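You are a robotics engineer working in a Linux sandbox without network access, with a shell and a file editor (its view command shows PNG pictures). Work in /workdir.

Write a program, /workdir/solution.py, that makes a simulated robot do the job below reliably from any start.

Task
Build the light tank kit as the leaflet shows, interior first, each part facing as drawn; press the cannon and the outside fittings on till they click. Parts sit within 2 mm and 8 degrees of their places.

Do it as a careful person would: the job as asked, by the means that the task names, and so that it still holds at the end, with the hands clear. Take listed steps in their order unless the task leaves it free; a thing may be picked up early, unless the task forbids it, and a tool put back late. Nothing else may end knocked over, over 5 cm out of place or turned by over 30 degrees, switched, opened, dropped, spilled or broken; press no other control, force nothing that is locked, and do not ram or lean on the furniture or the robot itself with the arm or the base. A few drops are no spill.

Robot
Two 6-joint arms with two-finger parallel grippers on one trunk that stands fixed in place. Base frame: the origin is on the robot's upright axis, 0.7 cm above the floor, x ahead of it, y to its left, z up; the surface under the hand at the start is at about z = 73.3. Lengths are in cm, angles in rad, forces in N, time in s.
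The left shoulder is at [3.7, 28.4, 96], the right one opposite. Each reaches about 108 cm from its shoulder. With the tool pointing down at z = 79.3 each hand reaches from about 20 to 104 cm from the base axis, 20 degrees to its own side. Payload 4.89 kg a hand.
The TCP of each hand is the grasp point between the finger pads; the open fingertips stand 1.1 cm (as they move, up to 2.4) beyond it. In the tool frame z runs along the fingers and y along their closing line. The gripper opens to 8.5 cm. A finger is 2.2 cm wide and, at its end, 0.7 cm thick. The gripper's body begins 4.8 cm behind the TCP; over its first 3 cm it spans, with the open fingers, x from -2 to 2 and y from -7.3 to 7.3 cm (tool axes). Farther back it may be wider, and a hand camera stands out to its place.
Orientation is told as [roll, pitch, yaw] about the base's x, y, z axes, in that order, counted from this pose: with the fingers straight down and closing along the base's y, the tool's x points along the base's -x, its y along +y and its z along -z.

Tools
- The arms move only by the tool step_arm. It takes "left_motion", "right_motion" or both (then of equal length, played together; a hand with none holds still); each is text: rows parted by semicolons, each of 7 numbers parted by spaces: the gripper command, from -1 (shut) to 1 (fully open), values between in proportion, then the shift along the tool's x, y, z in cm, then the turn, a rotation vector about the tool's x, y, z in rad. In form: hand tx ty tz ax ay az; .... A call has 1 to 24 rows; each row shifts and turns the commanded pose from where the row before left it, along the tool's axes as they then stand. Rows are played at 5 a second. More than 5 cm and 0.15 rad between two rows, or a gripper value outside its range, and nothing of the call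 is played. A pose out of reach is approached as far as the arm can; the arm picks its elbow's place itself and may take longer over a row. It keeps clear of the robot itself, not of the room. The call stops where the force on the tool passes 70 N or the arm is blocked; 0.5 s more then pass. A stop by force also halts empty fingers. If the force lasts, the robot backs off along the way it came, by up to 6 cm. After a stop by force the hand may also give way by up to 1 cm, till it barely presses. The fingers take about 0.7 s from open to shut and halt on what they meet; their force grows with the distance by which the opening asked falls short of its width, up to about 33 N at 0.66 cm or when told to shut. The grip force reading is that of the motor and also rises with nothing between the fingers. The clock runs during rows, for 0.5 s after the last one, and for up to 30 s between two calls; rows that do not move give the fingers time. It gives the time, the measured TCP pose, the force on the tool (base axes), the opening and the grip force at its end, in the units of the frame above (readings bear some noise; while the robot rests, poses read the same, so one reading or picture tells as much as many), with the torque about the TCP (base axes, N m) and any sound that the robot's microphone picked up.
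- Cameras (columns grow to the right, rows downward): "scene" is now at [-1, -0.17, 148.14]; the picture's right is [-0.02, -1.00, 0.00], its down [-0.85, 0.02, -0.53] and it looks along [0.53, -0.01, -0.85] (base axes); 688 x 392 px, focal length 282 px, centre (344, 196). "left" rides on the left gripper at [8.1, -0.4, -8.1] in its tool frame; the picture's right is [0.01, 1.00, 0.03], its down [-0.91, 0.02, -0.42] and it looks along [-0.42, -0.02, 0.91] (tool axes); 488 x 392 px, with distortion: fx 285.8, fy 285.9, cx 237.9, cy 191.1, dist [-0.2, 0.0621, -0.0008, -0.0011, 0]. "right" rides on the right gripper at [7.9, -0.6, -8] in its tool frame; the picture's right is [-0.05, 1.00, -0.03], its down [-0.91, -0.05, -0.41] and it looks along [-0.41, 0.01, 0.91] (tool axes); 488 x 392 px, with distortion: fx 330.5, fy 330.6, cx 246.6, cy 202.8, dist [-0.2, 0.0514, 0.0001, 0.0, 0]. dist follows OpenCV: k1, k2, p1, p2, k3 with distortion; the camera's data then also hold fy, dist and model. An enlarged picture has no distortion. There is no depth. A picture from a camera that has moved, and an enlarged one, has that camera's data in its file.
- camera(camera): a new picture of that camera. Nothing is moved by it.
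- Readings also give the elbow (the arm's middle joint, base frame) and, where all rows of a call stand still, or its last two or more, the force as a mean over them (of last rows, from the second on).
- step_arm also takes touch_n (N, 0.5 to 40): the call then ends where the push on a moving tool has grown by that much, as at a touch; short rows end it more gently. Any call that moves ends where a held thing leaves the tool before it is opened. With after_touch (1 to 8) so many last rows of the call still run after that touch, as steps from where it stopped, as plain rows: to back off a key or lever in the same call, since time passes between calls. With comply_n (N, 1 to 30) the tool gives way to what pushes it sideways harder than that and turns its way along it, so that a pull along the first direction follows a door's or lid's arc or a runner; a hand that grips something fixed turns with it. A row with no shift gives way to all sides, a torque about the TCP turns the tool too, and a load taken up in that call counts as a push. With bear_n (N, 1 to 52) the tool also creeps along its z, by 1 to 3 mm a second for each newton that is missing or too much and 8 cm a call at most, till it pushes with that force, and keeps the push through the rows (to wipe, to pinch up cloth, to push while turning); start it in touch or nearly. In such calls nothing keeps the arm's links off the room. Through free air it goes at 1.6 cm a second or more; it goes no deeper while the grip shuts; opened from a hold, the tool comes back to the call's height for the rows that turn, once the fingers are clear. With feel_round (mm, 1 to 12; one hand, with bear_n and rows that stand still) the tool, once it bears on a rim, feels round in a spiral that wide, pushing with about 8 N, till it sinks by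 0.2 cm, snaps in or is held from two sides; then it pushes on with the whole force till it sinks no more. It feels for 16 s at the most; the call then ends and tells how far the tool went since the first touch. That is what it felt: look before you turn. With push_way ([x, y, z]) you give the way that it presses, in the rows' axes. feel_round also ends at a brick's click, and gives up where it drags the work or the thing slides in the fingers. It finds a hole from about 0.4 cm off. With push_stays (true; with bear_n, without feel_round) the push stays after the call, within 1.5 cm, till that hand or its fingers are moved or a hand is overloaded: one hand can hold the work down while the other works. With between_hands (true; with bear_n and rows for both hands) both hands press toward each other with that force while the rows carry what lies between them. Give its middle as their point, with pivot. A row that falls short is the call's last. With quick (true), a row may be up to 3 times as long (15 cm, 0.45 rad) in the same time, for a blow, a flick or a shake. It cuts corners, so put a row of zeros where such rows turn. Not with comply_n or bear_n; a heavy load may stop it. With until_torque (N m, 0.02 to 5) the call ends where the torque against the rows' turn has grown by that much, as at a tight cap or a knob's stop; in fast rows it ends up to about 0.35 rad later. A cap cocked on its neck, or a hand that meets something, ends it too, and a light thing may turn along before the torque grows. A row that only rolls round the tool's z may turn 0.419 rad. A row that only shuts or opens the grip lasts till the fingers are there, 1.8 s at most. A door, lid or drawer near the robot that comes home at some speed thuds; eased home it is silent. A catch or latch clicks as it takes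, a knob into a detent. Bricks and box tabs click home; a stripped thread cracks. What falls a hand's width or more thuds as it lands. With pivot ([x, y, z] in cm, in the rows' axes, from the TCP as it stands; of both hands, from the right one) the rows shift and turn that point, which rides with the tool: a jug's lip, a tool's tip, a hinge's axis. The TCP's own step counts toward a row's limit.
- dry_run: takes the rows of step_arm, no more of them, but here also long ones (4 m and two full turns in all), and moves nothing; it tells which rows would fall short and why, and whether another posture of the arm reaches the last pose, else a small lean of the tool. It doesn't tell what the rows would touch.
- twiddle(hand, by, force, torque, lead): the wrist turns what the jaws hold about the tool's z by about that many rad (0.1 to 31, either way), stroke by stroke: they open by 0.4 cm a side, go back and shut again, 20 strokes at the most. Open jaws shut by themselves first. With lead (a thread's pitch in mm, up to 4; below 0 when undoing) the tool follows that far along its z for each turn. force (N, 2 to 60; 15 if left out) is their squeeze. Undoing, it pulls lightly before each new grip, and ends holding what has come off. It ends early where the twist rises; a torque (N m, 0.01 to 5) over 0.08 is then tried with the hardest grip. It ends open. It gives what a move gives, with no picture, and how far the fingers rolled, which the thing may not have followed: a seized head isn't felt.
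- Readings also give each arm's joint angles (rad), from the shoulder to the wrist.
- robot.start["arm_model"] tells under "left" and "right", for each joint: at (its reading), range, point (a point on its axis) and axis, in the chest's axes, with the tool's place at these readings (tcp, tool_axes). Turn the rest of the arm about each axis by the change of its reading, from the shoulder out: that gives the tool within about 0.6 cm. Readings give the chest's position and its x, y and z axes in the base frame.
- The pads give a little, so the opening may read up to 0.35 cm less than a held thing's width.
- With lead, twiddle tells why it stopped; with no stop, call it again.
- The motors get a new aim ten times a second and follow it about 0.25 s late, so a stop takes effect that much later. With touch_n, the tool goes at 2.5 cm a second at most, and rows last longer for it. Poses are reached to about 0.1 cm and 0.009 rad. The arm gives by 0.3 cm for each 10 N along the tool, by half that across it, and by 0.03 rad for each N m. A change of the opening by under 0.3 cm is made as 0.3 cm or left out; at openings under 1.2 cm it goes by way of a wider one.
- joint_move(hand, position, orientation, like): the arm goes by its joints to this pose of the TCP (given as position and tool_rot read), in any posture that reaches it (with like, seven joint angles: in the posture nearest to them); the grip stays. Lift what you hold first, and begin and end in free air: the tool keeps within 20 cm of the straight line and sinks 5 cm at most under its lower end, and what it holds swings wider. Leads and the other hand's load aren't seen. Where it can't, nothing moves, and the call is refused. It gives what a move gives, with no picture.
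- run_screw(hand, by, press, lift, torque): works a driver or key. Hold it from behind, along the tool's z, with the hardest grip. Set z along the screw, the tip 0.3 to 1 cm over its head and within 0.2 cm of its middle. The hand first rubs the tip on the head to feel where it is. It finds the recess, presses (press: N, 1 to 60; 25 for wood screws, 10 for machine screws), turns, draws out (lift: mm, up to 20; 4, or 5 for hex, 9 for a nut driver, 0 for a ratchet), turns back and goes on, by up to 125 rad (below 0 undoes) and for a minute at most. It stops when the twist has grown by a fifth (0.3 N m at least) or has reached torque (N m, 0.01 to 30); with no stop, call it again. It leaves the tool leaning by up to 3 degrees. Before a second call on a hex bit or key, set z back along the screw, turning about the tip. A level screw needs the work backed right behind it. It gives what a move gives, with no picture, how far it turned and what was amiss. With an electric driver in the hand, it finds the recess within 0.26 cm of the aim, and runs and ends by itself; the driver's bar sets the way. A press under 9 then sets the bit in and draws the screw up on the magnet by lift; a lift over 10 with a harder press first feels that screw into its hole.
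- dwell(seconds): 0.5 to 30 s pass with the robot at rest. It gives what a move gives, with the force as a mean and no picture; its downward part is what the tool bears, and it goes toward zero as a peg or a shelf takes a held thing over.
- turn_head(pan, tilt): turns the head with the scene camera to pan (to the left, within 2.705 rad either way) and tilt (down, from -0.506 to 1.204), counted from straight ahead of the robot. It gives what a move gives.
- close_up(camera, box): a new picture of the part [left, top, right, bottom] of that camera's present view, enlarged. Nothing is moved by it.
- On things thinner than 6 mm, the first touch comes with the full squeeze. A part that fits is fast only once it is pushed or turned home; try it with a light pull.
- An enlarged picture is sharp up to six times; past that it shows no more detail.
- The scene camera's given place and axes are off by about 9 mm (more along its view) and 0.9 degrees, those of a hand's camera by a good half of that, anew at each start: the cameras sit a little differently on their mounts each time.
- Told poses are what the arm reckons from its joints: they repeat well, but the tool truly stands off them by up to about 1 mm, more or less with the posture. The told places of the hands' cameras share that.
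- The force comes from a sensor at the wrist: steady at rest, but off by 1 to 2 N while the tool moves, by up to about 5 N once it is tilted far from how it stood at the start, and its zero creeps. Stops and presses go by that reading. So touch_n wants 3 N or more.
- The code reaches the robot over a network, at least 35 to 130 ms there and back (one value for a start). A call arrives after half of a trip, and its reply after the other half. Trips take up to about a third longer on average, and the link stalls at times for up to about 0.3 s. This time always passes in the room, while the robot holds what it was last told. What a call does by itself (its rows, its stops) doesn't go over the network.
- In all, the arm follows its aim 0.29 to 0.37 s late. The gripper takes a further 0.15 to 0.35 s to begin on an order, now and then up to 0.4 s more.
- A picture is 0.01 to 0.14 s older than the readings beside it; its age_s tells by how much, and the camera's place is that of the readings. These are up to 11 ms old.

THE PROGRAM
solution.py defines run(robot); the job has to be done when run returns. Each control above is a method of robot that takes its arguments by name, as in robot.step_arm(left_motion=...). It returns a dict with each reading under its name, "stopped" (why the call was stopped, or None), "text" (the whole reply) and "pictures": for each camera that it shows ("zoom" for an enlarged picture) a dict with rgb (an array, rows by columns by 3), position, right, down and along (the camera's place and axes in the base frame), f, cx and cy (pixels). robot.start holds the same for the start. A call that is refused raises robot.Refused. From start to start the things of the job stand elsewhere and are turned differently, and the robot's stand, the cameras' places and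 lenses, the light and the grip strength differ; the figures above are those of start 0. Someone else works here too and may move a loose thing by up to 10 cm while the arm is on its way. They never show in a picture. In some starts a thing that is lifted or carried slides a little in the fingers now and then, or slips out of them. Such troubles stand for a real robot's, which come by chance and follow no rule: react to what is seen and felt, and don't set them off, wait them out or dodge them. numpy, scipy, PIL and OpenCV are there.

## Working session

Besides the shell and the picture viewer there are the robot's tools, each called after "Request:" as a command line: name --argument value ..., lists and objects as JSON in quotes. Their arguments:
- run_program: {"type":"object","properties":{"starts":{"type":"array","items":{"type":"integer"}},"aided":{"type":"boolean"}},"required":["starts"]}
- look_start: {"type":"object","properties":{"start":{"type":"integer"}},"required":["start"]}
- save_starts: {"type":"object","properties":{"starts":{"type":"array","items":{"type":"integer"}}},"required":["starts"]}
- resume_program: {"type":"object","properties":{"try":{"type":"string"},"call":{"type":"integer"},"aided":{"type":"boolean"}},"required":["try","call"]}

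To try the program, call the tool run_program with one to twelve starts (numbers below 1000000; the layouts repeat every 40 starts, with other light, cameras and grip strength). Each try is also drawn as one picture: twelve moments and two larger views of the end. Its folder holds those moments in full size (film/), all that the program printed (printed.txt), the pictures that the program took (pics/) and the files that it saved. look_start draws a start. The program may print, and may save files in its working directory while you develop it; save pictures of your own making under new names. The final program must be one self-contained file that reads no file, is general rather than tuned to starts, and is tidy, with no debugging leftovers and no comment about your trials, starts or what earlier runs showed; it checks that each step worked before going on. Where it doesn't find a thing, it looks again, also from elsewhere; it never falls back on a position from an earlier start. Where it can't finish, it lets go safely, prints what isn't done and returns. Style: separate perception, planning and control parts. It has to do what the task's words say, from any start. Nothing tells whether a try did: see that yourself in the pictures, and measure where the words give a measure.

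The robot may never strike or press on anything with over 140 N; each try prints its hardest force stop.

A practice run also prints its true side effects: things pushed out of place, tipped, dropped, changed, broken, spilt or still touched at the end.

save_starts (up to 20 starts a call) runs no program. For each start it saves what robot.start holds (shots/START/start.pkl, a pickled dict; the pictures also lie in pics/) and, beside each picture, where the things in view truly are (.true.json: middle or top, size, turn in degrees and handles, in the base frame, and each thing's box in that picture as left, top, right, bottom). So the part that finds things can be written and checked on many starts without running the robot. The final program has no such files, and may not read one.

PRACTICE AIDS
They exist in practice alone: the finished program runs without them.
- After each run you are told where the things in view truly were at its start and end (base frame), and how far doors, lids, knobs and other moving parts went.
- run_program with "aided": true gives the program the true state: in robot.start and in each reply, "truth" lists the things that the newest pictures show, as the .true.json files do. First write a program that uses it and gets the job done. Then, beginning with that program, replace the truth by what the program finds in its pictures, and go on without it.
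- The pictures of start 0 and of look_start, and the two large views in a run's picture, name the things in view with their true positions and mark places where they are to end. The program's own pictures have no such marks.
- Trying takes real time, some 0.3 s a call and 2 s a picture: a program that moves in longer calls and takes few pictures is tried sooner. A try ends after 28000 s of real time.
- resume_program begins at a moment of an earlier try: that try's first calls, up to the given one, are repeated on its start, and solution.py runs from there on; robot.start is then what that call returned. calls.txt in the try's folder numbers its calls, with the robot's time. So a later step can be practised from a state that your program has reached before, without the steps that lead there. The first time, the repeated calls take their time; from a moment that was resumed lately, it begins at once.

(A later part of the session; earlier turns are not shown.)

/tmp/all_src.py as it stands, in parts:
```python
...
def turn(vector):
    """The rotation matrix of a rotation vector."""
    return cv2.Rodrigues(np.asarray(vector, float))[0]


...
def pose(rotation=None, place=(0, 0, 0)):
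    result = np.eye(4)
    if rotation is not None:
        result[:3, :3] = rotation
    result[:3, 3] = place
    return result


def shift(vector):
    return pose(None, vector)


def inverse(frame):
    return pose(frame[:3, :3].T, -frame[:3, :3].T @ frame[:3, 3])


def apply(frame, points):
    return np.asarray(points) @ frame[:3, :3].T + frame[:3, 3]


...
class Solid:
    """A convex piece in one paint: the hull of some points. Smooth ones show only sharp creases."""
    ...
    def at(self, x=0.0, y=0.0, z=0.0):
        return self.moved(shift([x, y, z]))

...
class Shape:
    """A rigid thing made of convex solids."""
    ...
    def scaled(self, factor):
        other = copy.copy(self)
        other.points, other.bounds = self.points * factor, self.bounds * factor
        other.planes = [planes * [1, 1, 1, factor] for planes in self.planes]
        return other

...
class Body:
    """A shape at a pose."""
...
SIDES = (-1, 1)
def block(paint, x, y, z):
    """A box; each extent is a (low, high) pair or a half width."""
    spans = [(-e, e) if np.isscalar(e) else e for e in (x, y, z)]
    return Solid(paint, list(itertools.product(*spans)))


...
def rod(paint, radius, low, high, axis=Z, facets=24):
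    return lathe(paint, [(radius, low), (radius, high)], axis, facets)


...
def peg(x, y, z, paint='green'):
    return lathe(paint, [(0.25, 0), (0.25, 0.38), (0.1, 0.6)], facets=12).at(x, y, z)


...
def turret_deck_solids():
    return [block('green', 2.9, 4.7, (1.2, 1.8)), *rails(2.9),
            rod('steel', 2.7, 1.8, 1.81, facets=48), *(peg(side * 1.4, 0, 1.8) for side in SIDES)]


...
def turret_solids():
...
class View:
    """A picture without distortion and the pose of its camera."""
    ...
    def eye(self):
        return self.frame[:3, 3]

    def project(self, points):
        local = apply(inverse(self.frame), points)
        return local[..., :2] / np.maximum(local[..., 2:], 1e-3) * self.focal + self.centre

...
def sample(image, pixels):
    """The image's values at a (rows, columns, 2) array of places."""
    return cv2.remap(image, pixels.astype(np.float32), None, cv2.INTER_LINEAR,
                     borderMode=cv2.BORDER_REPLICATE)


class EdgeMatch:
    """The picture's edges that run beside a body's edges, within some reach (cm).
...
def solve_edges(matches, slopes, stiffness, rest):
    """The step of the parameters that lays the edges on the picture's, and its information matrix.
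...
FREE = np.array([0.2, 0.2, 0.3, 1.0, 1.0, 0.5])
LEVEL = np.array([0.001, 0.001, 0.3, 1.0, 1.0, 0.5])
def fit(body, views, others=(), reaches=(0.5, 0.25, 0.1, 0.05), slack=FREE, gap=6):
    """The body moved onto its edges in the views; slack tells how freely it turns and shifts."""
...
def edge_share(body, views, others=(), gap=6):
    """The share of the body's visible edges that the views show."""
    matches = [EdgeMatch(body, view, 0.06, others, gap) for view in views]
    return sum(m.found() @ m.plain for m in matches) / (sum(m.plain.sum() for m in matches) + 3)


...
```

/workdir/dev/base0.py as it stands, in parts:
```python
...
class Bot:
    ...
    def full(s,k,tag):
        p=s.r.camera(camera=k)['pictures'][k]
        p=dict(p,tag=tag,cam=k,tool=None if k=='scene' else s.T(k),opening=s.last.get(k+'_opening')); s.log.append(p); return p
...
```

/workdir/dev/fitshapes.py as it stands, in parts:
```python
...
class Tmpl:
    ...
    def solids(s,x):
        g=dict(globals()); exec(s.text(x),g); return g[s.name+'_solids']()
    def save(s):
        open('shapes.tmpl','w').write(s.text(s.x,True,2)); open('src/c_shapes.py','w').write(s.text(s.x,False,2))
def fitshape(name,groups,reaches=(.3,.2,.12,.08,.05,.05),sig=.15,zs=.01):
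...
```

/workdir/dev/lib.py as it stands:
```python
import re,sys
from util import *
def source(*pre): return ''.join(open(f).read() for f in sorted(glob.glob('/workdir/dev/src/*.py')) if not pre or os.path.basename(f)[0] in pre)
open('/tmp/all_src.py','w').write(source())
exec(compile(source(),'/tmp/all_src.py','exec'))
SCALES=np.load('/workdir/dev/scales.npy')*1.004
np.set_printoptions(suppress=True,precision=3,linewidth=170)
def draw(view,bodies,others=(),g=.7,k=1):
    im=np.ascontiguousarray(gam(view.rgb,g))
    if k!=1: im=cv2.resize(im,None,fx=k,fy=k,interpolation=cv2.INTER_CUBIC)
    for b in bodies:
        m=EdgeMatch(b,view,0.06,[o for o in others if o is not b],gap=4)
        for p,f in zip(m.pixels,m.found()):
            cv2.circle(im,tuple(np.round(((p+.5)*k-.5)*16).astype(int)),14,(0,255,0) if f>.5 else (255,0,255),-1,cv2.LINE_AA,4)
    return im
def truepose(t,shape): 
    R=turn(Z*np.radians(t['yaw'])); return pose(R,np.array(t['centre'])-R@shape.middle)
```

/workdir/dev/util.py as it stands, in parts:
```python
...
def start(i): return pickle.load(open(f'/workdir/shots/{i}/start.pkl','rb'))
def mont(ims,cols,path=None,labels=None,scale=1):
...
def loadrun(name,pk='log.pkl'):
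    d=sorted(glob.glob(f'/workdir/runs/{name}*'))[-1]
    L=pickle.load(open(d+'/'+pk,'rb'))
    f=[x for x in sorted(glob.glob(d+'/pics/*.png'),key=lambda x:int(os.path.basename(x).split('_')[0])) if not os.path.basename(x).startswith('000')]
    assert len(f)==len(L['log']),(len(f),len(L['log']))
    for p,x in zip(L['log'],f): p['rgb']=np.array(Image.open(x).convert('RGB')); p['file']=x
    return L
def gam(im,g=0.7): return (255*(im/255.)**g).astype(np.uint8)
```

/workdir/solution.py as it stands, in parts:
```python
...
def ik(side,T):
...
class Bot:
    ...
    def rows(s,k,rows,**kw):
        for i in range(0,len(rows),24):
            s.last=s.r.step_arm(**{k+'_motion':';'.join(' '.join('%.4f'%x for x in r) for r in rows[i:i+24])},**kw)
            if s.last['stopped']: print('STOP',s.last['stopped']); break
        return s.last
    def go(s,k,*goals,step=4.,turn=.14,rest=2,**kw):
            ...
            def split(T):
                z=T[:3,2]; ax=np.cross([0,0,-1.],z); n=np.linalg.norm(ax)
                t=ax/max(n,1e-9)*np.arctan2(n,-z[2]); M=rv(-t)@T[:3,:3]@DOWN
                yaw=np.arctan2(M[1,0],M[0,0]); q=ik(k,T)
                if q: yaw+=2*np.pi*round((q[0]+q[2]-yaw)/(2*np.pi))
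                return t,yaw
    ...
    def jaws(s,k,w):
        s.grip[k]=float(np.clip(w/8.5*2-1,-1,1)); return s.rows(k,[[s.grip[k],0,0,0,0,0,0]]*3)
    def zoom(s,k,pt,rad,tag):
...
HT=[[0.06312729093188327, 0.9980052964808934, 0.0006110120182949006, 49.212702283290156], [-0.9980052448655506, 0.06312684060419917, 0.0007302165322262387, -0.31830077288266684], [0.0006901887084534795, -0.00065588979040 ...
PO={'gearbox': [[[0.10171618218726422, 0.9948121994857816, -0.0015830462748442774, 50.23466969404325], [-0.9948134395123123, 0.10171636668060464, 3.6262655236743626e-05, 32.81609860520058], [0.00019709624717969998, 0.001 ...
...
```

View /workdir/dev/v/b.png

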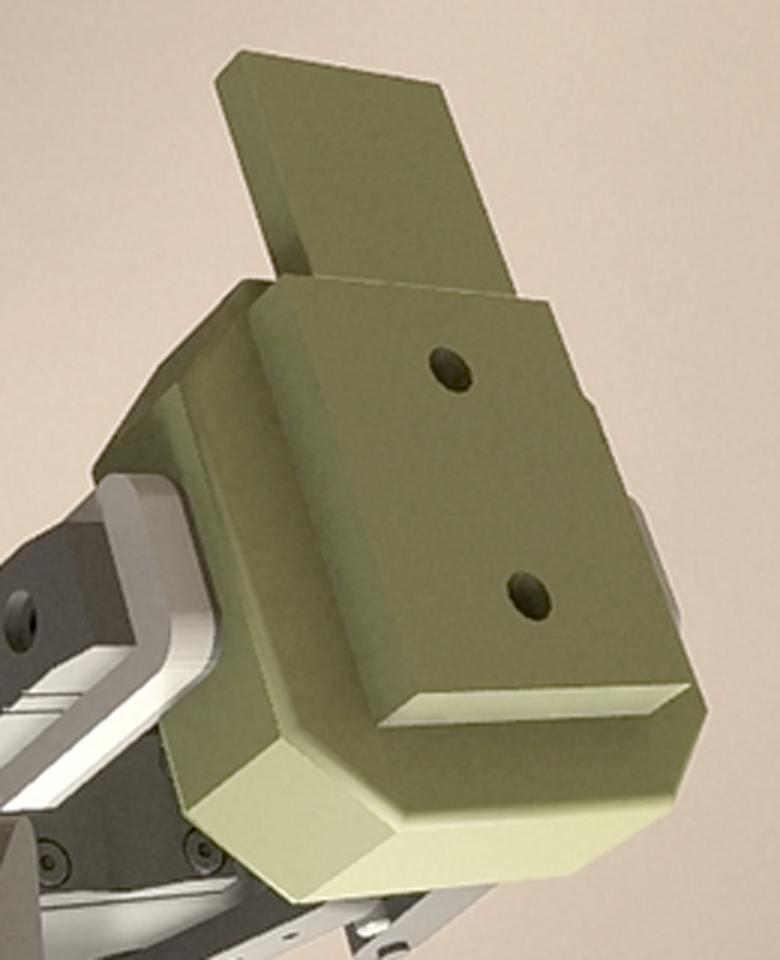

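View /workdir/dev/v/a.png

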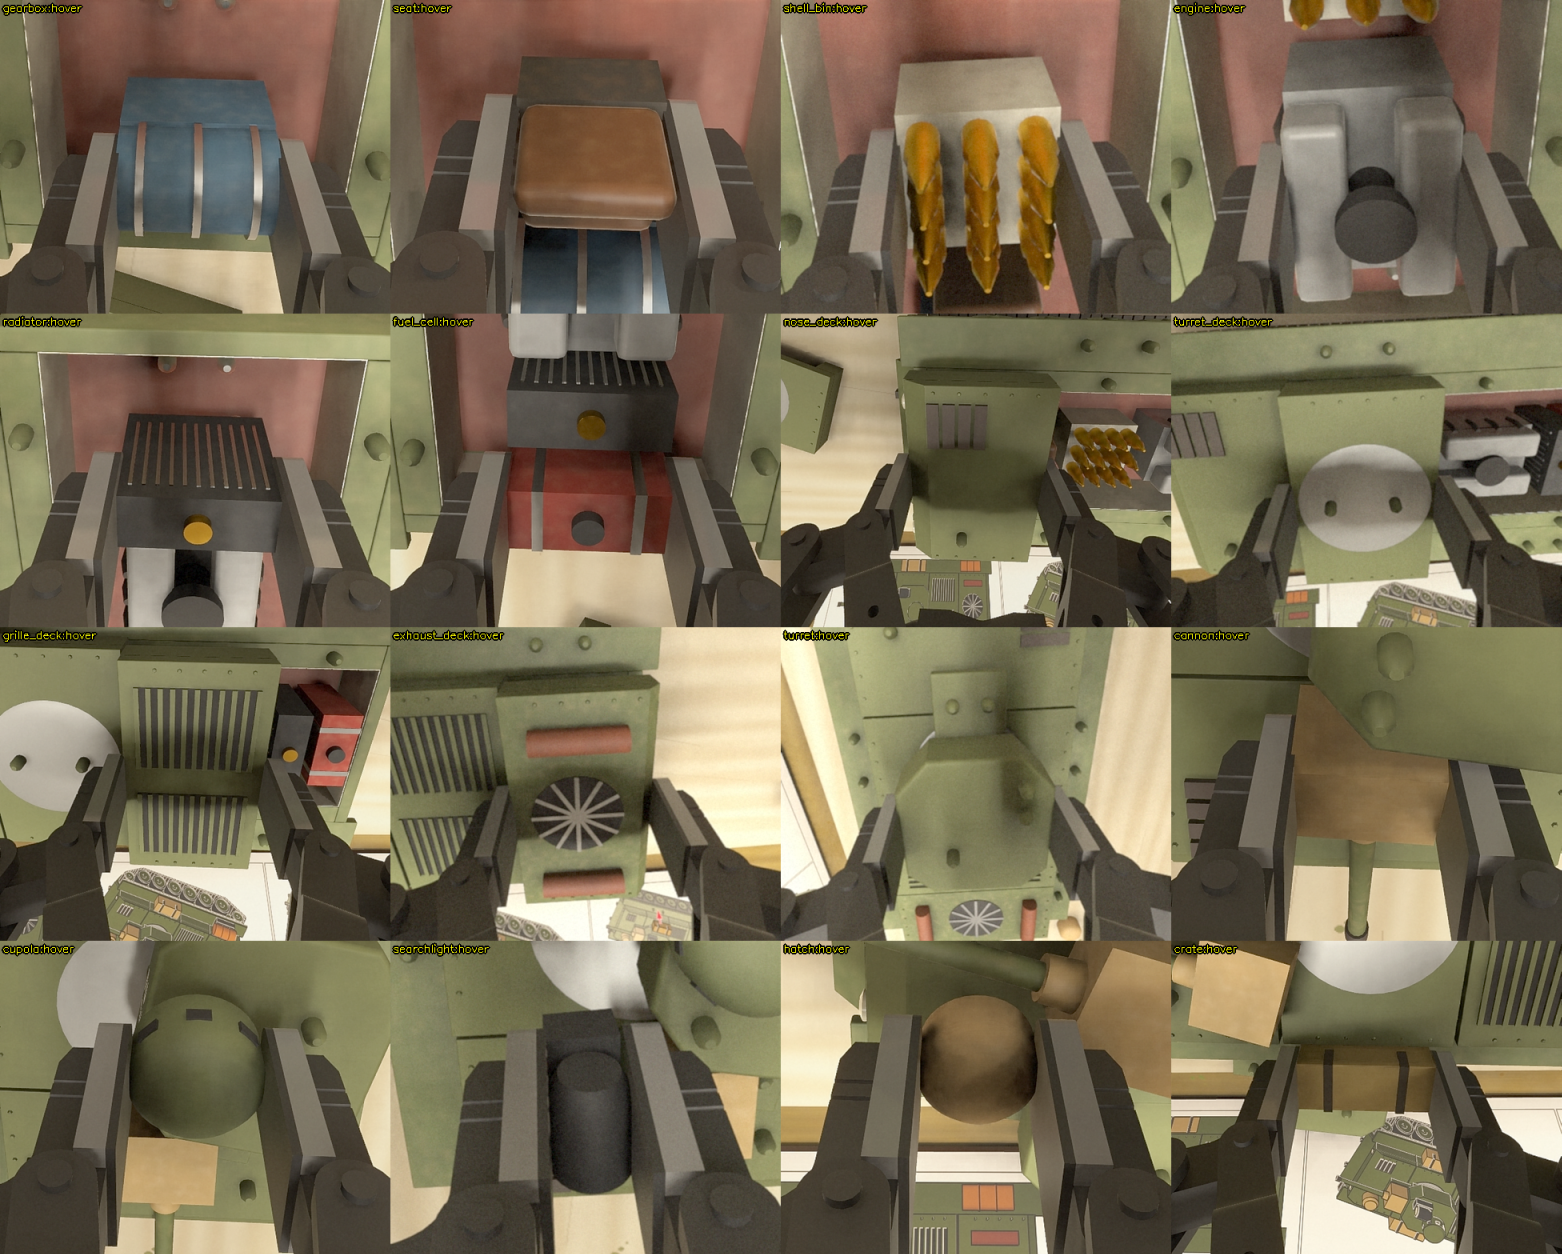

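```bash
cd /workdir/dev && cat fitshapes.py t3.py; grep -n -A9 "def turret" shapes.tmpl; grep -n -A9 "def turret" shapes0.tmpl
```

```text
from lib import *
PAT=re.compile(r'\$(?:([a-z]\w*)(?:=(-?\d+\.?\d*))?|(-?\d+\.?\d*))')
class Tmpl:
    def __init__(s,name):
        s.all=open('shapes.tmpl').read(); s.name=name
        blocks=re.split(r'(?m)^(?=def )',s.all); s.blocks=blocks
        s.free=[i for i,b in enumerate(blocks) if b.startswith(f'def {name}_solids') or (name=='hull' and b.startswith('def peg'))]
        s.keys=[];s.val={}
        for i,b in enumerate(blocks):
            for m in PAT.finditer(b):
                k=(i,m[1] or m.start())
                if m[2] or m[3]:
                    s.val[k]=float(m[2] or m[3])
                    if i in s.free: s.keys.append(k)
        s.x=np.array([s.val[k] for k in s.keys])
    def text(s,x,keep=False,nd=None):
        v=dict(s.val); v.update(zip(s.keys,x)); out=''
        for i,b in enumerate(s.blocks):
            def f(m):
                a=float(v[(i,m[1] or m.start())]); a=repr(round(a,nd)+0. if nd else a)
                if not keep: return a
                return '$'+a if not m[1] else ('$'+m[1]+('='+a if m[2] else ''))
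            out+=PAT.sub(f,b)
        return out
    def solids(s,x):
        g=dict(globals()); exec(s.text(x),g); return g[s.name+'_solids']()
    def save(s):
        open('shapes.tmpl','w').write(s.text(s.x,True,2)); open('src/c_shapes.py','w').write(s.text(s.x,False,2))
def fitshape(name,groups,reaches=(.3,.2,.12,.08,.05,.05),sig=.15,zs=.01):
    "groups: [pose, scale, views, others]"
    t=Tmpl(name); x0=t.x.copy(); n=len(x0)
    for reach in reaches:
        sol=t.solids(t.x); sh=Shape(sol)
        D=np.array([(np.vstack([q.points for q in t.solids(t.x+1e-4*e)])-sh.points)/1e-4 for e in np.eye(n)]).reshape(n,len(sh.points),3)
        M=[];J=[];sl=[sig/4]*n;rest=list(x0-t.x)
        for gi,g in enumerate(groups):
            b=Body(sh.scaled(g['s']),g['T']); g.setdefault('T0',g['T'])
            lv=g.get('level',True)
            sl+=[.0002 if lv else .1]*2+[.3,1,1,zs/4 if lv else 1]; rest+=[*turn_vector(g['T0']@inverse(g['T'])),*(g['T0']-g['T'])[:3,3]]
            for v in g['views']:
                m=EdgeMatch(b,v,reach,g.get('others',()),gap=4); e,sh_=m.sampled
                dP=(D[:,e[:,0]]*(1-sh_)[:,None]+D[:,e[:,1]]*sh_[:,None])@b.pose[:3,:3].T*g['s']
                r=np.zeros((len(e),n+6*len(groups))); r[:,:n]=(dP*m.gradients).sum(2).T; r[:,n+6*gi:n+6*gi+6]=m.motion_slopes(b.pose[:3,3])
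                M.append(m);J.append(r)
        st,info=solve_edges(M,J,np.diag(1/np.square(sl)),np.array(rest))
        t.x=t.x+st[:n]
        for g,d in zip(groups,st[n:].reshape(-1,6)): g['T']=shift(d[3:])@turned_about(g['T'][:3,3],d[:3])@g['T']
    sh=Shape(t.solids(t.x))
    for g in groups: g['body']=Body(sh.scaled(g['s']),g['T'])
    print(name,' '.join(f"{k[1] if isinstance(k[1],str) else ''}:{a:g}>{b:.3f}" for k,a,b in zip(t.keys,x0,t.x)),'share',[round(edge_share(g['body'],g['views'],g.get('others',())),2) for g in groups])
    return t
from fitshapes import *
L=loadrun('004')['log']; T=truth(0); E,HT,s=pickle.load(open('cal0.pkl','rb')); s=SCALES[0]
NAMES={'gearbox':'model gearbox','seat':'model seat','shell_bin':'shell bin','engine':'model engine','radiator':'model radiator','fuel_cell':'model fuel cell','nose_deck':'tank nose deck','turret_deck':'tank turret deck','grille_deck':'tank grille deck','exhaust_deck':'tank exhaust deck','turret':'tank turret','cannon':'model cannon','cupola':'tank cupola','searchlight':'model searchlight','hatch':'round tank hatch','crate':['crateL','crateR'],'drum':['drumA','drumB']}
ims=[];PO={}
for n,tag in NAMES.items():
    if sys.argv[1:] and n not in sys.argv[1:]: continue
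    t=Tmpl(n); sh=Shape(t.solids(t.x)).scaled(s); G=[]
    for tg in ([tag] if isinstance(tag,str) else tag):
        V=[View(p,E[p['cam']]) for p in L if p['tag']==tg]
        if tg in T: P=truepose(T[tg],sh); P[2,3]=HT[2,3]-(0.87 if T[tg]['foot_top_z'][0]<74 else 0)
        else:
            px,d={'crateL':((246,258),(262,-41)),'crateR':((216,280),(266,28)),'drumA':((228,243),(181,108)),'drumB':((226,266),(-210,22))}[tg]
            c=V[0].on_level(px,75.3 if tg!='drumB' else 74.3); e=V[0].on_level(np.add(px,d),c[2])
            R=turn(Z*heading(e-c))@(turn(-X*np.pi/2) if n=='drum' else np.eye(3)); P=pose(R,c-R@sh.middle)
            if n=='crate': P[2,3]=HT[2,3]
        sl=np.array([.001,.001,.3,1,1,.003]) if n!='drum' else FREE
        b=fit(Body(sh,P),V,slack=sl,reaches=(.5,.3,.2))
        G.append(dict(T=b.pose,s=s,views=V,level=n!='drum'))
    t=fitshape(n,G,zs=.05,reaches=(.3,.2,.12,.08,.05,.05) if n not in('radiator','grille_deck') else (.1,.08,.05,.05)); t.save()
    PO[n]=[g['T'] for g in G]
    print('   z',[round(g['T'][2,3],3) for g in G])
    ims+=[draw(G[0]['views'][i],[G[0]['body']])[:,48:440] for i in ((1,) if not sys.argv[1:] else range(len(V)))]
mont(ims,6 if not sys.argv[1:] else 4,'v/a.png',scale=.8)
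pickle.dump(PO,open('poses0.pkl','wb'))
73:def turret_deck_solids():
74-    return [block('green', 2.9, 4.7, (1.2, 1.8)), *rails(2.9),
75-            rod('steel', 2.7, 1.8, 1.81, facets=48), *(peg(side * 1.4, 0, 1.8) for side in SIDES)]
76-
77-
78-def grille_deck_solids():
79-    solids = [block('green', 2.6, 4.7, (1.2, 1.8)), *rails(2.6)]
80-    for side in SIDES:
81-        span = (side * 0.6, side * 3.8)
82-        solids.append(block('black', 2.0, span, (1.8, 1.81)))
--
96:def turret_solids():
97-    corners = [(x, side * y) for side in SIDES
98-               for x, y in ((-$x=3.02, $1.78), ($-2.08, $y=2.75), ($1.72, $y), ($x, $1.58))]
99-    return [Solid('green', [(x, y, z) for x, y in corners for z in (0.7, $t=2.64)]),
100-            block('green', $2.53, $1.82, (0, 0.7)), block('green', (2.0, $5.43), $1.39, (0, $s=0.56)),
101-            peg($-0.95, $0.92, 2.7), peg($0.85, $q=-1.68, 2.7), peg($1.94, $q, 2.7),
102-            *(peg($4.24, side * 0.65, $s) for side in SIDES)]
103-
104-
105-def cannon_solids():
73:def turret_deck_solids():
74-    return [block('green', $x=2.9, $4.7, (1.2, $t=1.8)), *rails($x),
75-            rod('steel', $2.7, $t, $t + 0.01, facets=48), *(peg(side * $1.3, 0, $t) for side in SIDES)]
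76-
77-
78-def grille_deck_solids():
79-    solids = [block('green', $x=2.6, $4.7, (1.2, $t=1.8)), *rails($x)]
80-    for side in SIDES:
81-        span = (side * $0.6, side * $3.8)
82-        solids.append(block('black', 2.0, span, ($t, $t + 0.01)))
--
96:def turret_solids():
97-    corners = np.array([(x, side * y) for side in SIDES
98-                        for x, y in ((-$x=3.0, $1.8), ($-2.0, $y=2.8), ($1.8, $y), ($x, $1.6))])
99-    house = Solid('green', [(*(corner * size), z) for corner in corners
100-                            for size, z in ((1, $b=0.7), (1, $2.6), (0.98, $t=2.7))])
101-    return [house, block('green', $2.5, $2.3, (0, $b)), block('green', (2.0, $5.3), $1.35, ($0.3, $s=0.9)),
102-            peg($-1.0, $0.9, $t), peg($0.8, $q=-1.65, $t), peg($1.9, $q, $t),
103-            *(peg($4.15, side * $0.65, $s) for side in SIDES)]
104-
105-
```

```bash
cd /workdir/dev && cp shapes.tmpl shapes1.tmpl && python3 - <<'E'
import re
t=open('shapes.tmpl').read()
a=t.index('def turret_solids'); b=t.index('def cannon_solids')
t=t[:a]+'''def turret_solids():
    corners = [(x, side * y) for side in SIDES
               for x, y in (($-3.22, $1.78), ($-2.28, $y=2.8), ($1.52, $y), ($2.82, $1.58))]
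    return [Solid('green', [(x, y, z) for x, y in corners for z in ($b=0.7, $t=2.64)]),
            block('green', $2.33, $1.82, (0, $b)), block('green', (2.0, $5.23), $1.39, ($0.05, $s=0.56)),
            peg($-1.15, $0.92, $p=2.7), peg($0.65, $q=-1.68, $p), peg($1.74, $q, $p),
            *(peg($4.04, side * 0.65, $s) for side in SIDES),
            *(rod('black', $0.27, -0.001, 0.01).at(x=side * $1.3) for side in SIDES)]


'''+t[b:]
open('shapes.tmpl','w').write(t)
E
cat > t5.py <<'E'
from fitshapes import *
L=loadrun('004')['log']; L6=loadrun('006')['log']; E,HT,s=pickle.load(open('cal0.pkl','rb')); PO=pickle.load(open('poses0.pkl','rb')); s=SCALES[0]
def tip(w): return 1.1+np.sqrt(5.75**2-(3.7-(8.5-w)/2)**2)-4.4
DOWN=np.diag([-1.,1,-1])
g6=lambda t:[View(p,E[p['cam']]) for p in L6 if p['tag']==t]
t=Tmpl('turret'); sh=Shape(t.solids(t.x)).scaled(s)
G=[dict(T=PO['turret'][0]@shift([.2*s,0,0]),s=s,views=[View(p,E[p['cam']]) for p in L if p['tag']=='tank turret']+g6('turret:pre'))]
p=[q for q in L6 if q['tag']=='turret:under'][0];sg=-1 if p['cam']=='left' else 1
A=pose(turn(-Z*sg*1.2)@turn(-Y*1.05)@DOWN,[48,sg*6,108]); v=g6('turret:under')
c=[fit(Body(sh,A@inverse(pose(np.c_[np.cross(g*Y,-Z),g*Y,-Z],[0,0,1.2*s+tip(5.6*s)]))@shift([.2*s,0,0])),v) for g in (1,-1)]
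b=max(c,key=lambda b:edge_share(b,v)); G.append(dict(T=b.pose,s=s,views=v*2,level=False))
t=fitshape('turret',G,zs=.02,sig=.3); print(G[0]['T'][2,3],HT[2,3]); t.save()
ims=[draw(v,[g['body']]) for g in G for v in g['views']][:6]
mont(ims,3,'v/a.png')
# turret deck pegs
V=[View(p,E[p['cam']]) for p in L if p['tag']=='tank turret deck']; ims=[]
for v in V:
  b=fit(Body(Shape(turret_deck_solids()).scaled(s),PO['turret_deck'][0]),V,slack=LEVEL)
  for z in (1.8,):
    xs=np.arange(-3,3,.0125); ys=np.arange(-1,1,.0125)
    P=np.stack([*np.meshgrid(xs,ys),np.full((len(ys),len(xs)),z)],-1)*s
    im=gam(sample(v.rgb,v.project(apply(b.pose,P))),.6).copy()
    for x in (-1.4,1.4): cv2.circle(im,(int((x+3)*80),80),20,(255,0,0))
    ims.append(im)
mont(ims,2,'v/b.png')
E
python3 t5.py
```

```text
turret :-3.22>-3.263 :1.78>1.777 :-2.28>-2.297 y:2.8>2.752 :1.52>1.510 :2.82>2.785 :1.58>1.590 b:0.7>0.706 t:2.64>2.637 :2.33>2.298 :1.82>1.800 :5.23>5.182 :1.39>1.393 :0.05>0.018 s:0.56>0.556 :-1.15>-1.194 :0.92>0.918 p:2.7>2.679 :0.65>0.609 q:-1.68>-1.682 :1.74>1.710 :4.04>4.004 :0.27>0.257 :1.3>1.301 share [np.float64(0.68), np.float64(0.79)]
74.1377368271665 74.09455561363075
```

View /workdir/dev/v/a.png

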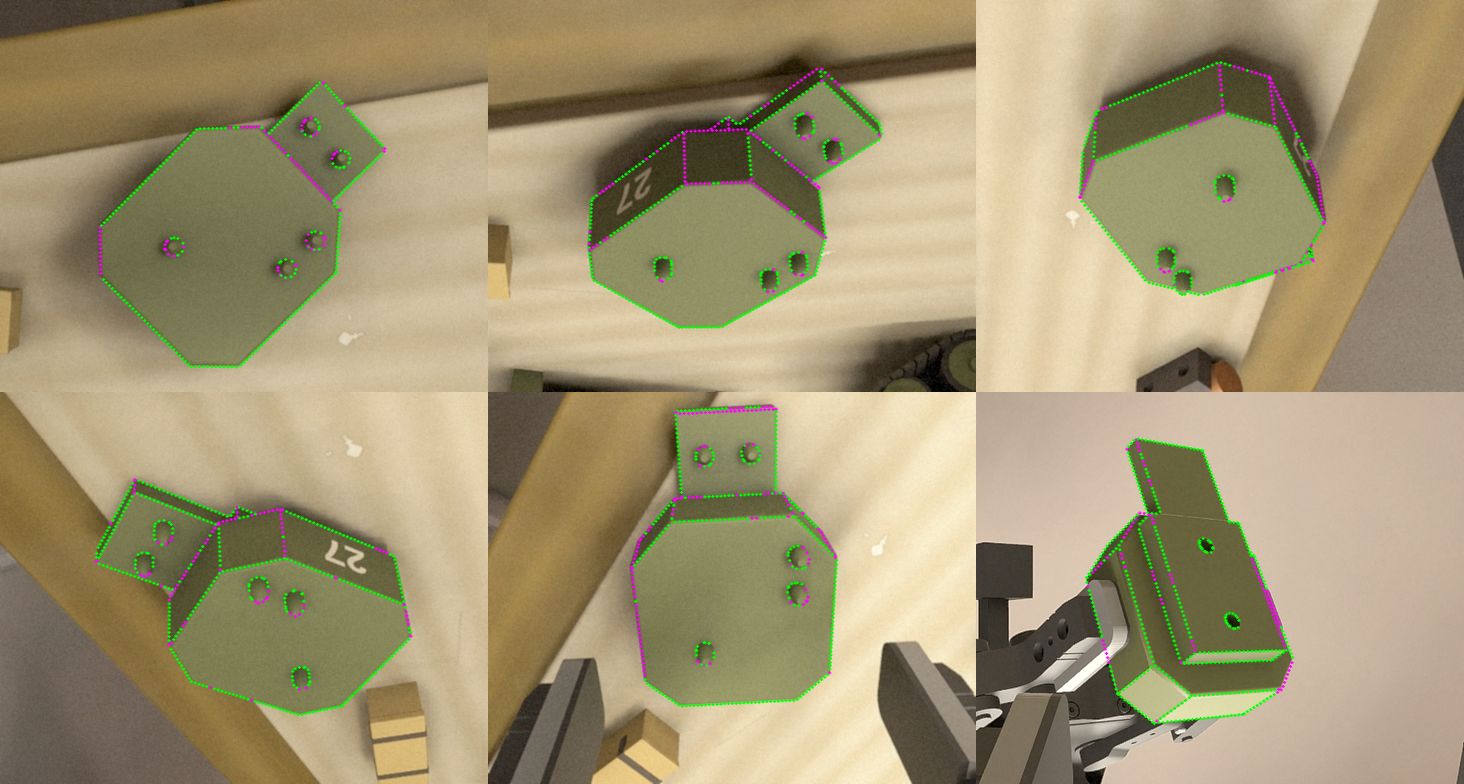

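View /workdir/dev/v/b.png

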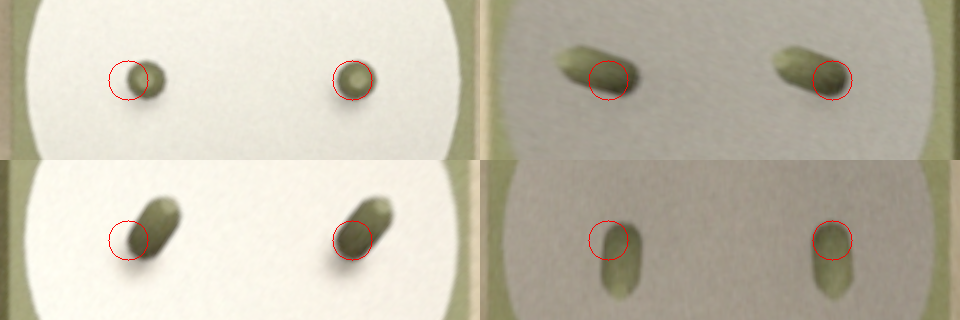

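```bash
cd /workdir/dev && python3 - <<'E'
for f in ('shapes.tmpl','src/c_shapes.py'):
    t=open(f).read()
    t=t.replace("*(peg(side * 1.4, 0, 1.8) for side in SIDES)]","peg(-1.2, 0, 1.8), peg(1.4, 0, 1.8)]")
    open(f,'w').write(t)
E
cat > t6.py <<'E'
from lib import *
L=loadrun('004')['log']; L6=loadrun('006')['log']; E,HT,s=pickle.load(open('cal0.pkl','rb')); PO=pickle.load(open('poses0.pkl','rb')); s=SCALES[0]
NAMES={'gearbox':'model gearbox','seat':'model seat','shell_bin':'shell bin','engine':'model engine','radiator':'model radiator','fuel_cell':'model fuel cell','nose_deck':'tank nose deck','turret_deck':'tank turret deck','grille_deck':'tank grille deck','exhaust_deck':'tank exhaust deck','turret':'tank turret','cannon':'model cannon','searchlight':'model searchlight','crate':'crateL','drum':'drumA'}
for n,tag in NAMES.items():
    sol=globals()[n+'_solids'](); sh=Shape(sol).scaled(s); own=np.concatenate([[i]*len(q.points) for i,q in enumerate(sol)])
    V=[View(p,E[p['cam']]) for p in L if p['tag']==tag]
    T=PO[n][0]@shift([.23*s*(n=='turret'),0,0]); b=fit(Body(sh,T),V,slack=FREE,reaches=(.15,.08,.05))
    M=[EdgeMatch(b,v,.15,gap=2) for v in V]; J=[]
    for m in M:
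        r=np.zeros((len(m.points),len(sol),3)); r[np.arange(len(r)),own[m.sampled[0][:,0]]]=m.gradients@b.pose[:3,:3]; J.append(r.reshape(len(r),-1))
    st,_=solve_edges(M,J,np.eye(3*len(sol))/.05**2,np.zeros(3*len(sol)))
    print(n,[(i,sol[i].paint,np.round(d,2).tolist()) for i,d in enumerate(st.reshape(-1,3)) if abs(d).max()>.035])
E
python3 t6.py
```

```text
gearbox []
seat []
shell_bin []
engine [(4, 'iron', [0.01, -0.0, -0.04]), (5, 'iron', [0.01, 0.0, -0.04]), (6, 'iron', [0.01, -0.0, -0.05]), (9, 'iron', [0.01, 0.05, 0.02]), (12, 'iron', [0.0, 0.02, -0.04])]
radiator []
fuel_cell []
nose_deck []
turret_deck []
grille_deck [(2, 'green', [0.02, 0.01, 0.04]), (3, 'black', [-0.07, 0.0, 0.01])]
exhaust_deck [(6, 'steel', [0.01, 0.01, 0.04]), (7, 'steel', [0.0, 0.01, 0.05]), (8, 'steel', [-0.0, 0.0, 0.06]), (9, 'steel', [-0.0, 0.01, 0.05]), (10, 'steel', [0.01, -0.01, 0.04])]
turret []
cannon []
searchlight []
crate []
drum []
```

```bash
cd /workdir/dev && cat > t7.py <<'E'
from lib import *
L=loadrun('004')['log']; L6=loadrun('006')['log']; E,HT,s=pickle.load(open('cal0.pkl','rb')); PO=pickle.load(open('poses0.pkl','rb')); s=SCALES[0]
ims=[]
for n,tag in (('grille_deck','tank grille deck'),('turret_deck','tank turret deck'),('exhaust_deck','tank exhaust deck')):
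  V=[View(p,E[p['cam']]) for p in L if p['tag']==tag]
  b=fit(Body(Shape(globals()[n+'_solids']()).scaled(s),PO[n][0]),V,slack=LEVEL)
  xs=np.arange(-3.2,3.2,.0125); ys=np.arange(-5,5,.0125)
  P=np.stack([*np.meshgrid(xs,ys),np.full((len(ys),len(xs)),1.8)],-1)*s
  v=V[0]; im=gam(sample(v.rgb,v.project(apply(b.pose,P))),.6).copy()
  cv2.line(im,(256,0),(256,800),(255,0,0)); ims.append(im)
mont(ims,3,'v/a.png')
E
python3 t7.py; python3 -c "
from util import *
ims=[]
for st in (0,1,2,5,8,27):
    d=f'/workdir/runs/005_start{st}'
    L=pickle.load(open(d+'/log.pkl','rb')); f=[x for x in sorted(glob.glob(d+'/pics/*.png')) if '000' not in os.path.basename(x)[:3]]
    if st==0: print([p['tag'] for p in L['log']])
    ims.append(np.array(Image.open(f[-1]).convert('RGB')))
mont(ims,2,'v/b.png')
"
```

```text
['wide', 'room', 'tile', 'tile', 'tile', 'leaflet']
```

View /workdir/dev/v/a.png

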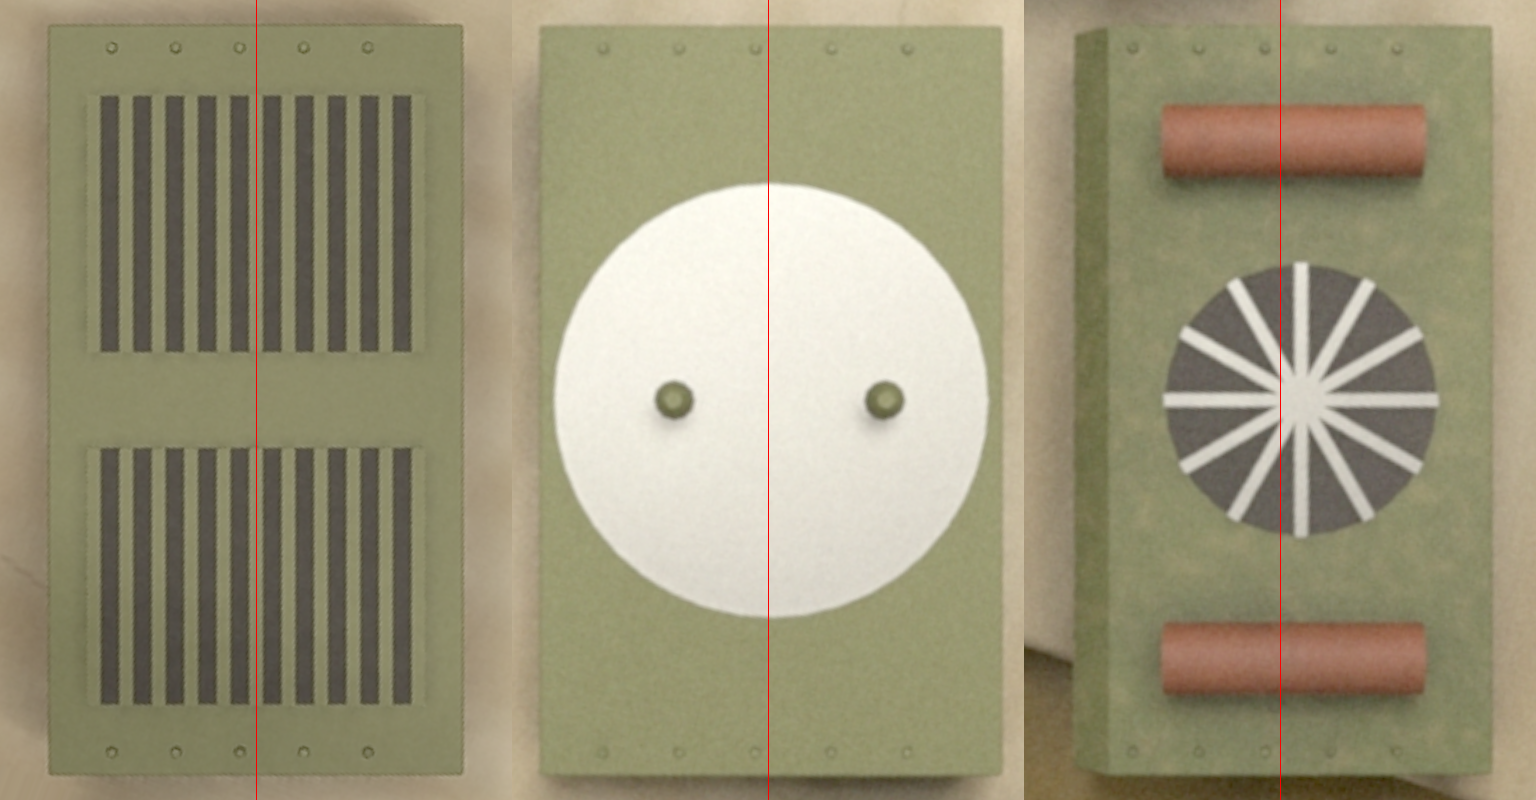

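View /workdir/dev/v/b.png

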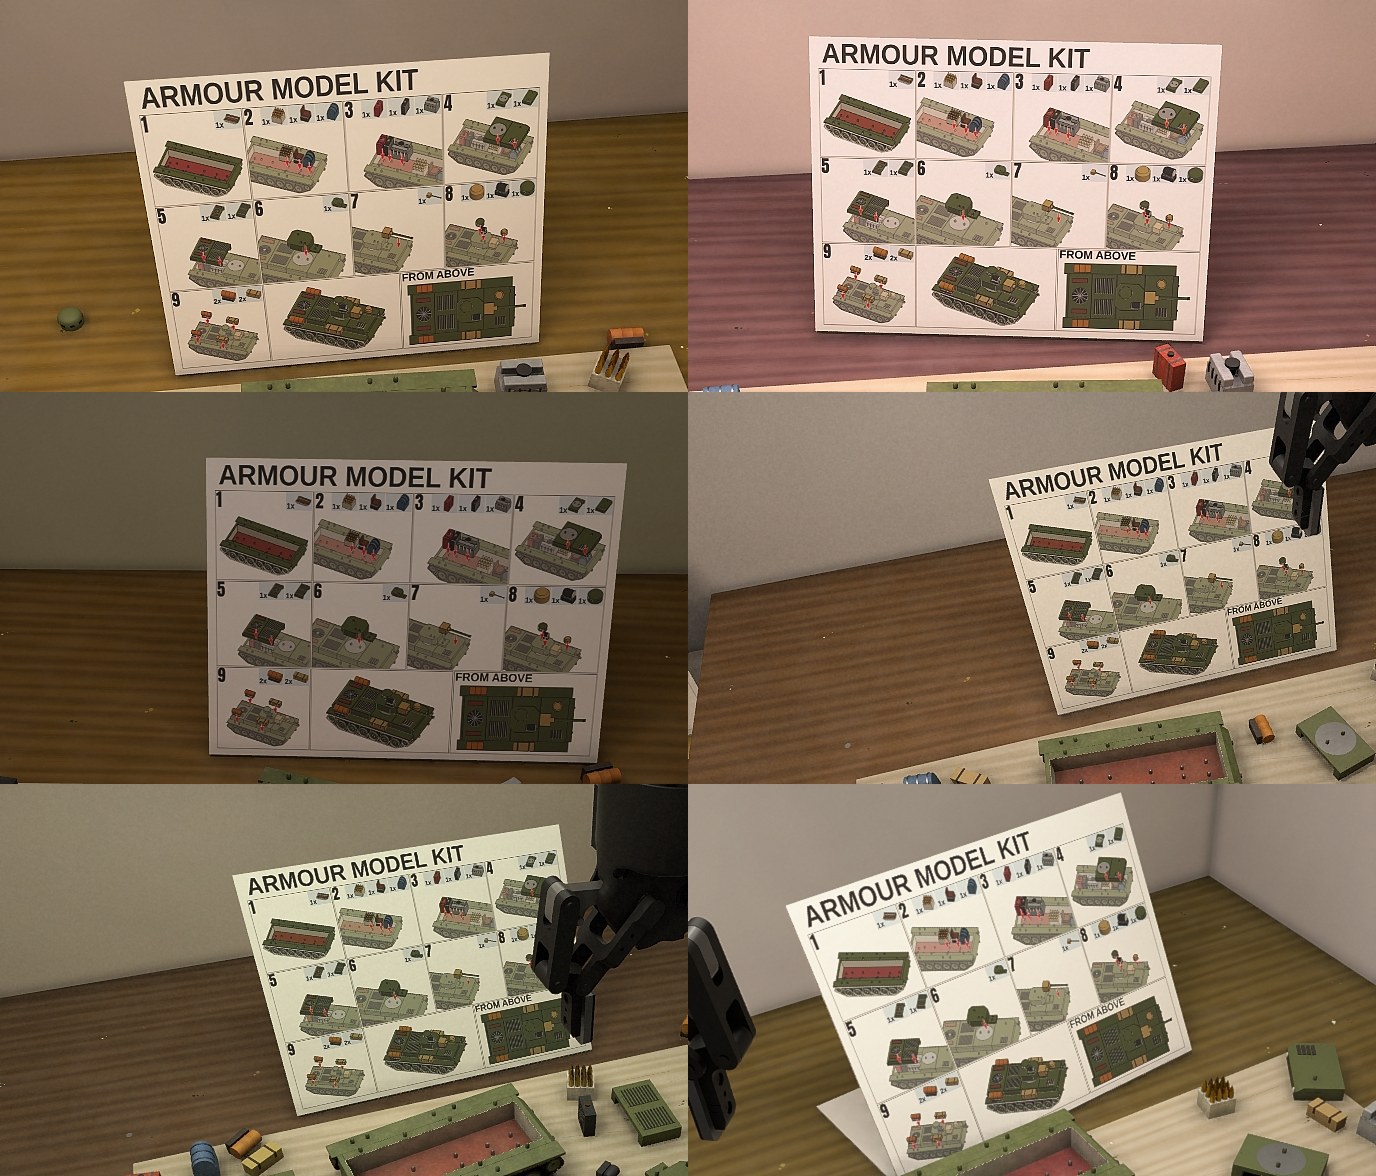

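```bash
cd /workdir
sed -n 1,3p runs/006_start0/calls.txt | cut -c1-200; grep -n "camera\b" runs/006_start0/calls.txt | cut -c1-80 | sed -n 1,50p | grep scene; grep -n "^PO\|^HT" solution.py | cut -c1-150
```

```text
1 2.2 s step_arm
2 4.5 s step_arm
3 8.5 s step_arm
313:HT=[[0.06312729093188327, 0.9980052964808934, 0.0006110120182949006, 49.212702283290156], [-0.9980052448655506, 0.06312684060419917, 0.00073021653
314:PO={'gearbox': [[[0.10171618218726422, 0.9948121994857816, -0.0015830462748442774, 50.23466969404325], [-0.9948134395123123, 0.10171636668060464, 
```

```bash
cd /workdir && grep " camera" runs/006_start0/calls.txt | tr '\n' ';'; cat > dev/exp2.py <<'E'
def tip(w): return 1.1+np.sqrt(5.75**2-(3.7-(8.5-w)/2)**2)-4.4
def run(robot):
    np.set_printoptions(suppress=True,precision=2,linewidth=170)
    robot.start['pictures']={k:robot.camera(camera=k)['pictures'][k] for k in ('left','right')}
    b=Bot(robot); s=1.051; b.log+=[dict(tag='x')]*2
    home={'left':pose(DOWN,[40,30,110]),'right':pose(DOWN,[40,-30,110])}
    PL=[('turret',(2.5,0,6.2),Y,5.6,1.2),('cannon',(6.5,0,6.76),Y,2.6,.5),('cupola',(1.3,.9,8.9),Y,2.7,.3),('searchlight',(3.65,-1.7,8.9),Y,1.4,.3),('hatch',(8.8,2.9,6.2),X,2.1,.25),('crate',(2.4,5.8,4.4),X,4.4,.4)]
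    def say(t,k,r,ref=None):
        extra=[l for l in r['text'].split('\n') if not l.startswith(('left_','right_','chest','head','clock','left joints','right joints'))]
        print(' ',t,np.array(r[k+'_position'])-(0 if ref is None else ref[:3,3]),r[k+'_contact_force'],r[k+'_opening'],extra,{a:r[a] for a in r if not a.startswith(('left','right','chest','head','clock','text','stopped','pictures','truth'))})
    for n,seat,ax,w,tz in PL:
        P=np.array(PO[n][0])@shift([.23*s*(n=='turret'),0,0]); k='left' if P[1,3]>0 else 'right'; w*=s
        goal=np.array(HT)@shift(np.array(seat)*s); best=None
        for sg in (1,-1):
            G=pose(np.c_[np.cross(sg*ax,-Z),sg*ax,-Z],[0,0,tz*s+tip(w)])
            c=max(abs(ik(k,P@G)[2]),abs(ik(k,goal@G)[2])+.5)
            if best is None or c<best[0]: best=c,G
        G=best[1]; print(n,k); up=lambda T,h: shift([0,0,h])@T
        b.grip[k]=(w+.9)/4.25-1
        b.go(k,up(P@G,14),up(P@G,4))
        b.go(k,P@G,step=1,touch_n=8)
        b.jaws(k,0)
        b.go(k,up(P@G,2),up(P@G,14),step=2)
        b.go(k,up(goal@G,10),up(goal@G,1.5)); b.go(k,up(goal@G,1.0))
        b.zoom(k,apply(b.T(k)@inverse(G),[0,0,1.2]),max(w,4),n+':hover')
        say('touch',k,b.go(k,up(goal@G,-.3),step=.15,touch_n=6,rest=0),goal@G)
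        for f in (8,15,25,35,50): say('bear%d'%f,k,b.rows(k,[[-1,0,0,0,0,0,0]]*5,bear_n=f),goal@G)
        b.zoom(k,apply(b.T(k)@inverse(G),[0,0,1.2]),max(w,4),n+':pressed')
        say('open',k,b.jaws(k,w+.6),goal@G)
        b.go(k,up(goal@G,10)); b.zoom(k,goal[:3,3]+[0,0,1],max(w,3)+1,n+':done')
        print('  ',[(t['centre'],t['yaw'],t['foot_top_z']) for t in b.r.camera(camera='scene')['truth'] if t['name'].endswith(n) or 'hull' in t['name']],goal[:3,3]); b.log.append(dict(tag='scene'))
        b.go(k,home[k])
    b.save()
E
python3 - <<'E'
s=open('/workdir/solution.py').read()
s=s[:s.index('def tip(w)')]+open('/workdir/dev/exp2.py').read()
open('/workdir/solution.py','w').write(s)
E
grep -n "^def run\|^HT=\|^class Bot" solution.py | cut -c1-50
```

```text
15 27.8 s camera;34 69.1 s camera;48 94.5 s camera;63 124.1 s camera;77 150.8 s camera;92 178.8 s camera;111 221.1 s camera;131 269.0 s camera;145 293.1 s camera;159 319.7 s camera;182 370.0 s camera;205 421.0 s camera;227 470.0 s camera;250 523.0 s camera;267 555.4 s camera;286 592.6 s camera;27:class Bot:
313:HT=[[0.06312729093188327, 0.9980052964808934, 
316:def run(robot):
```

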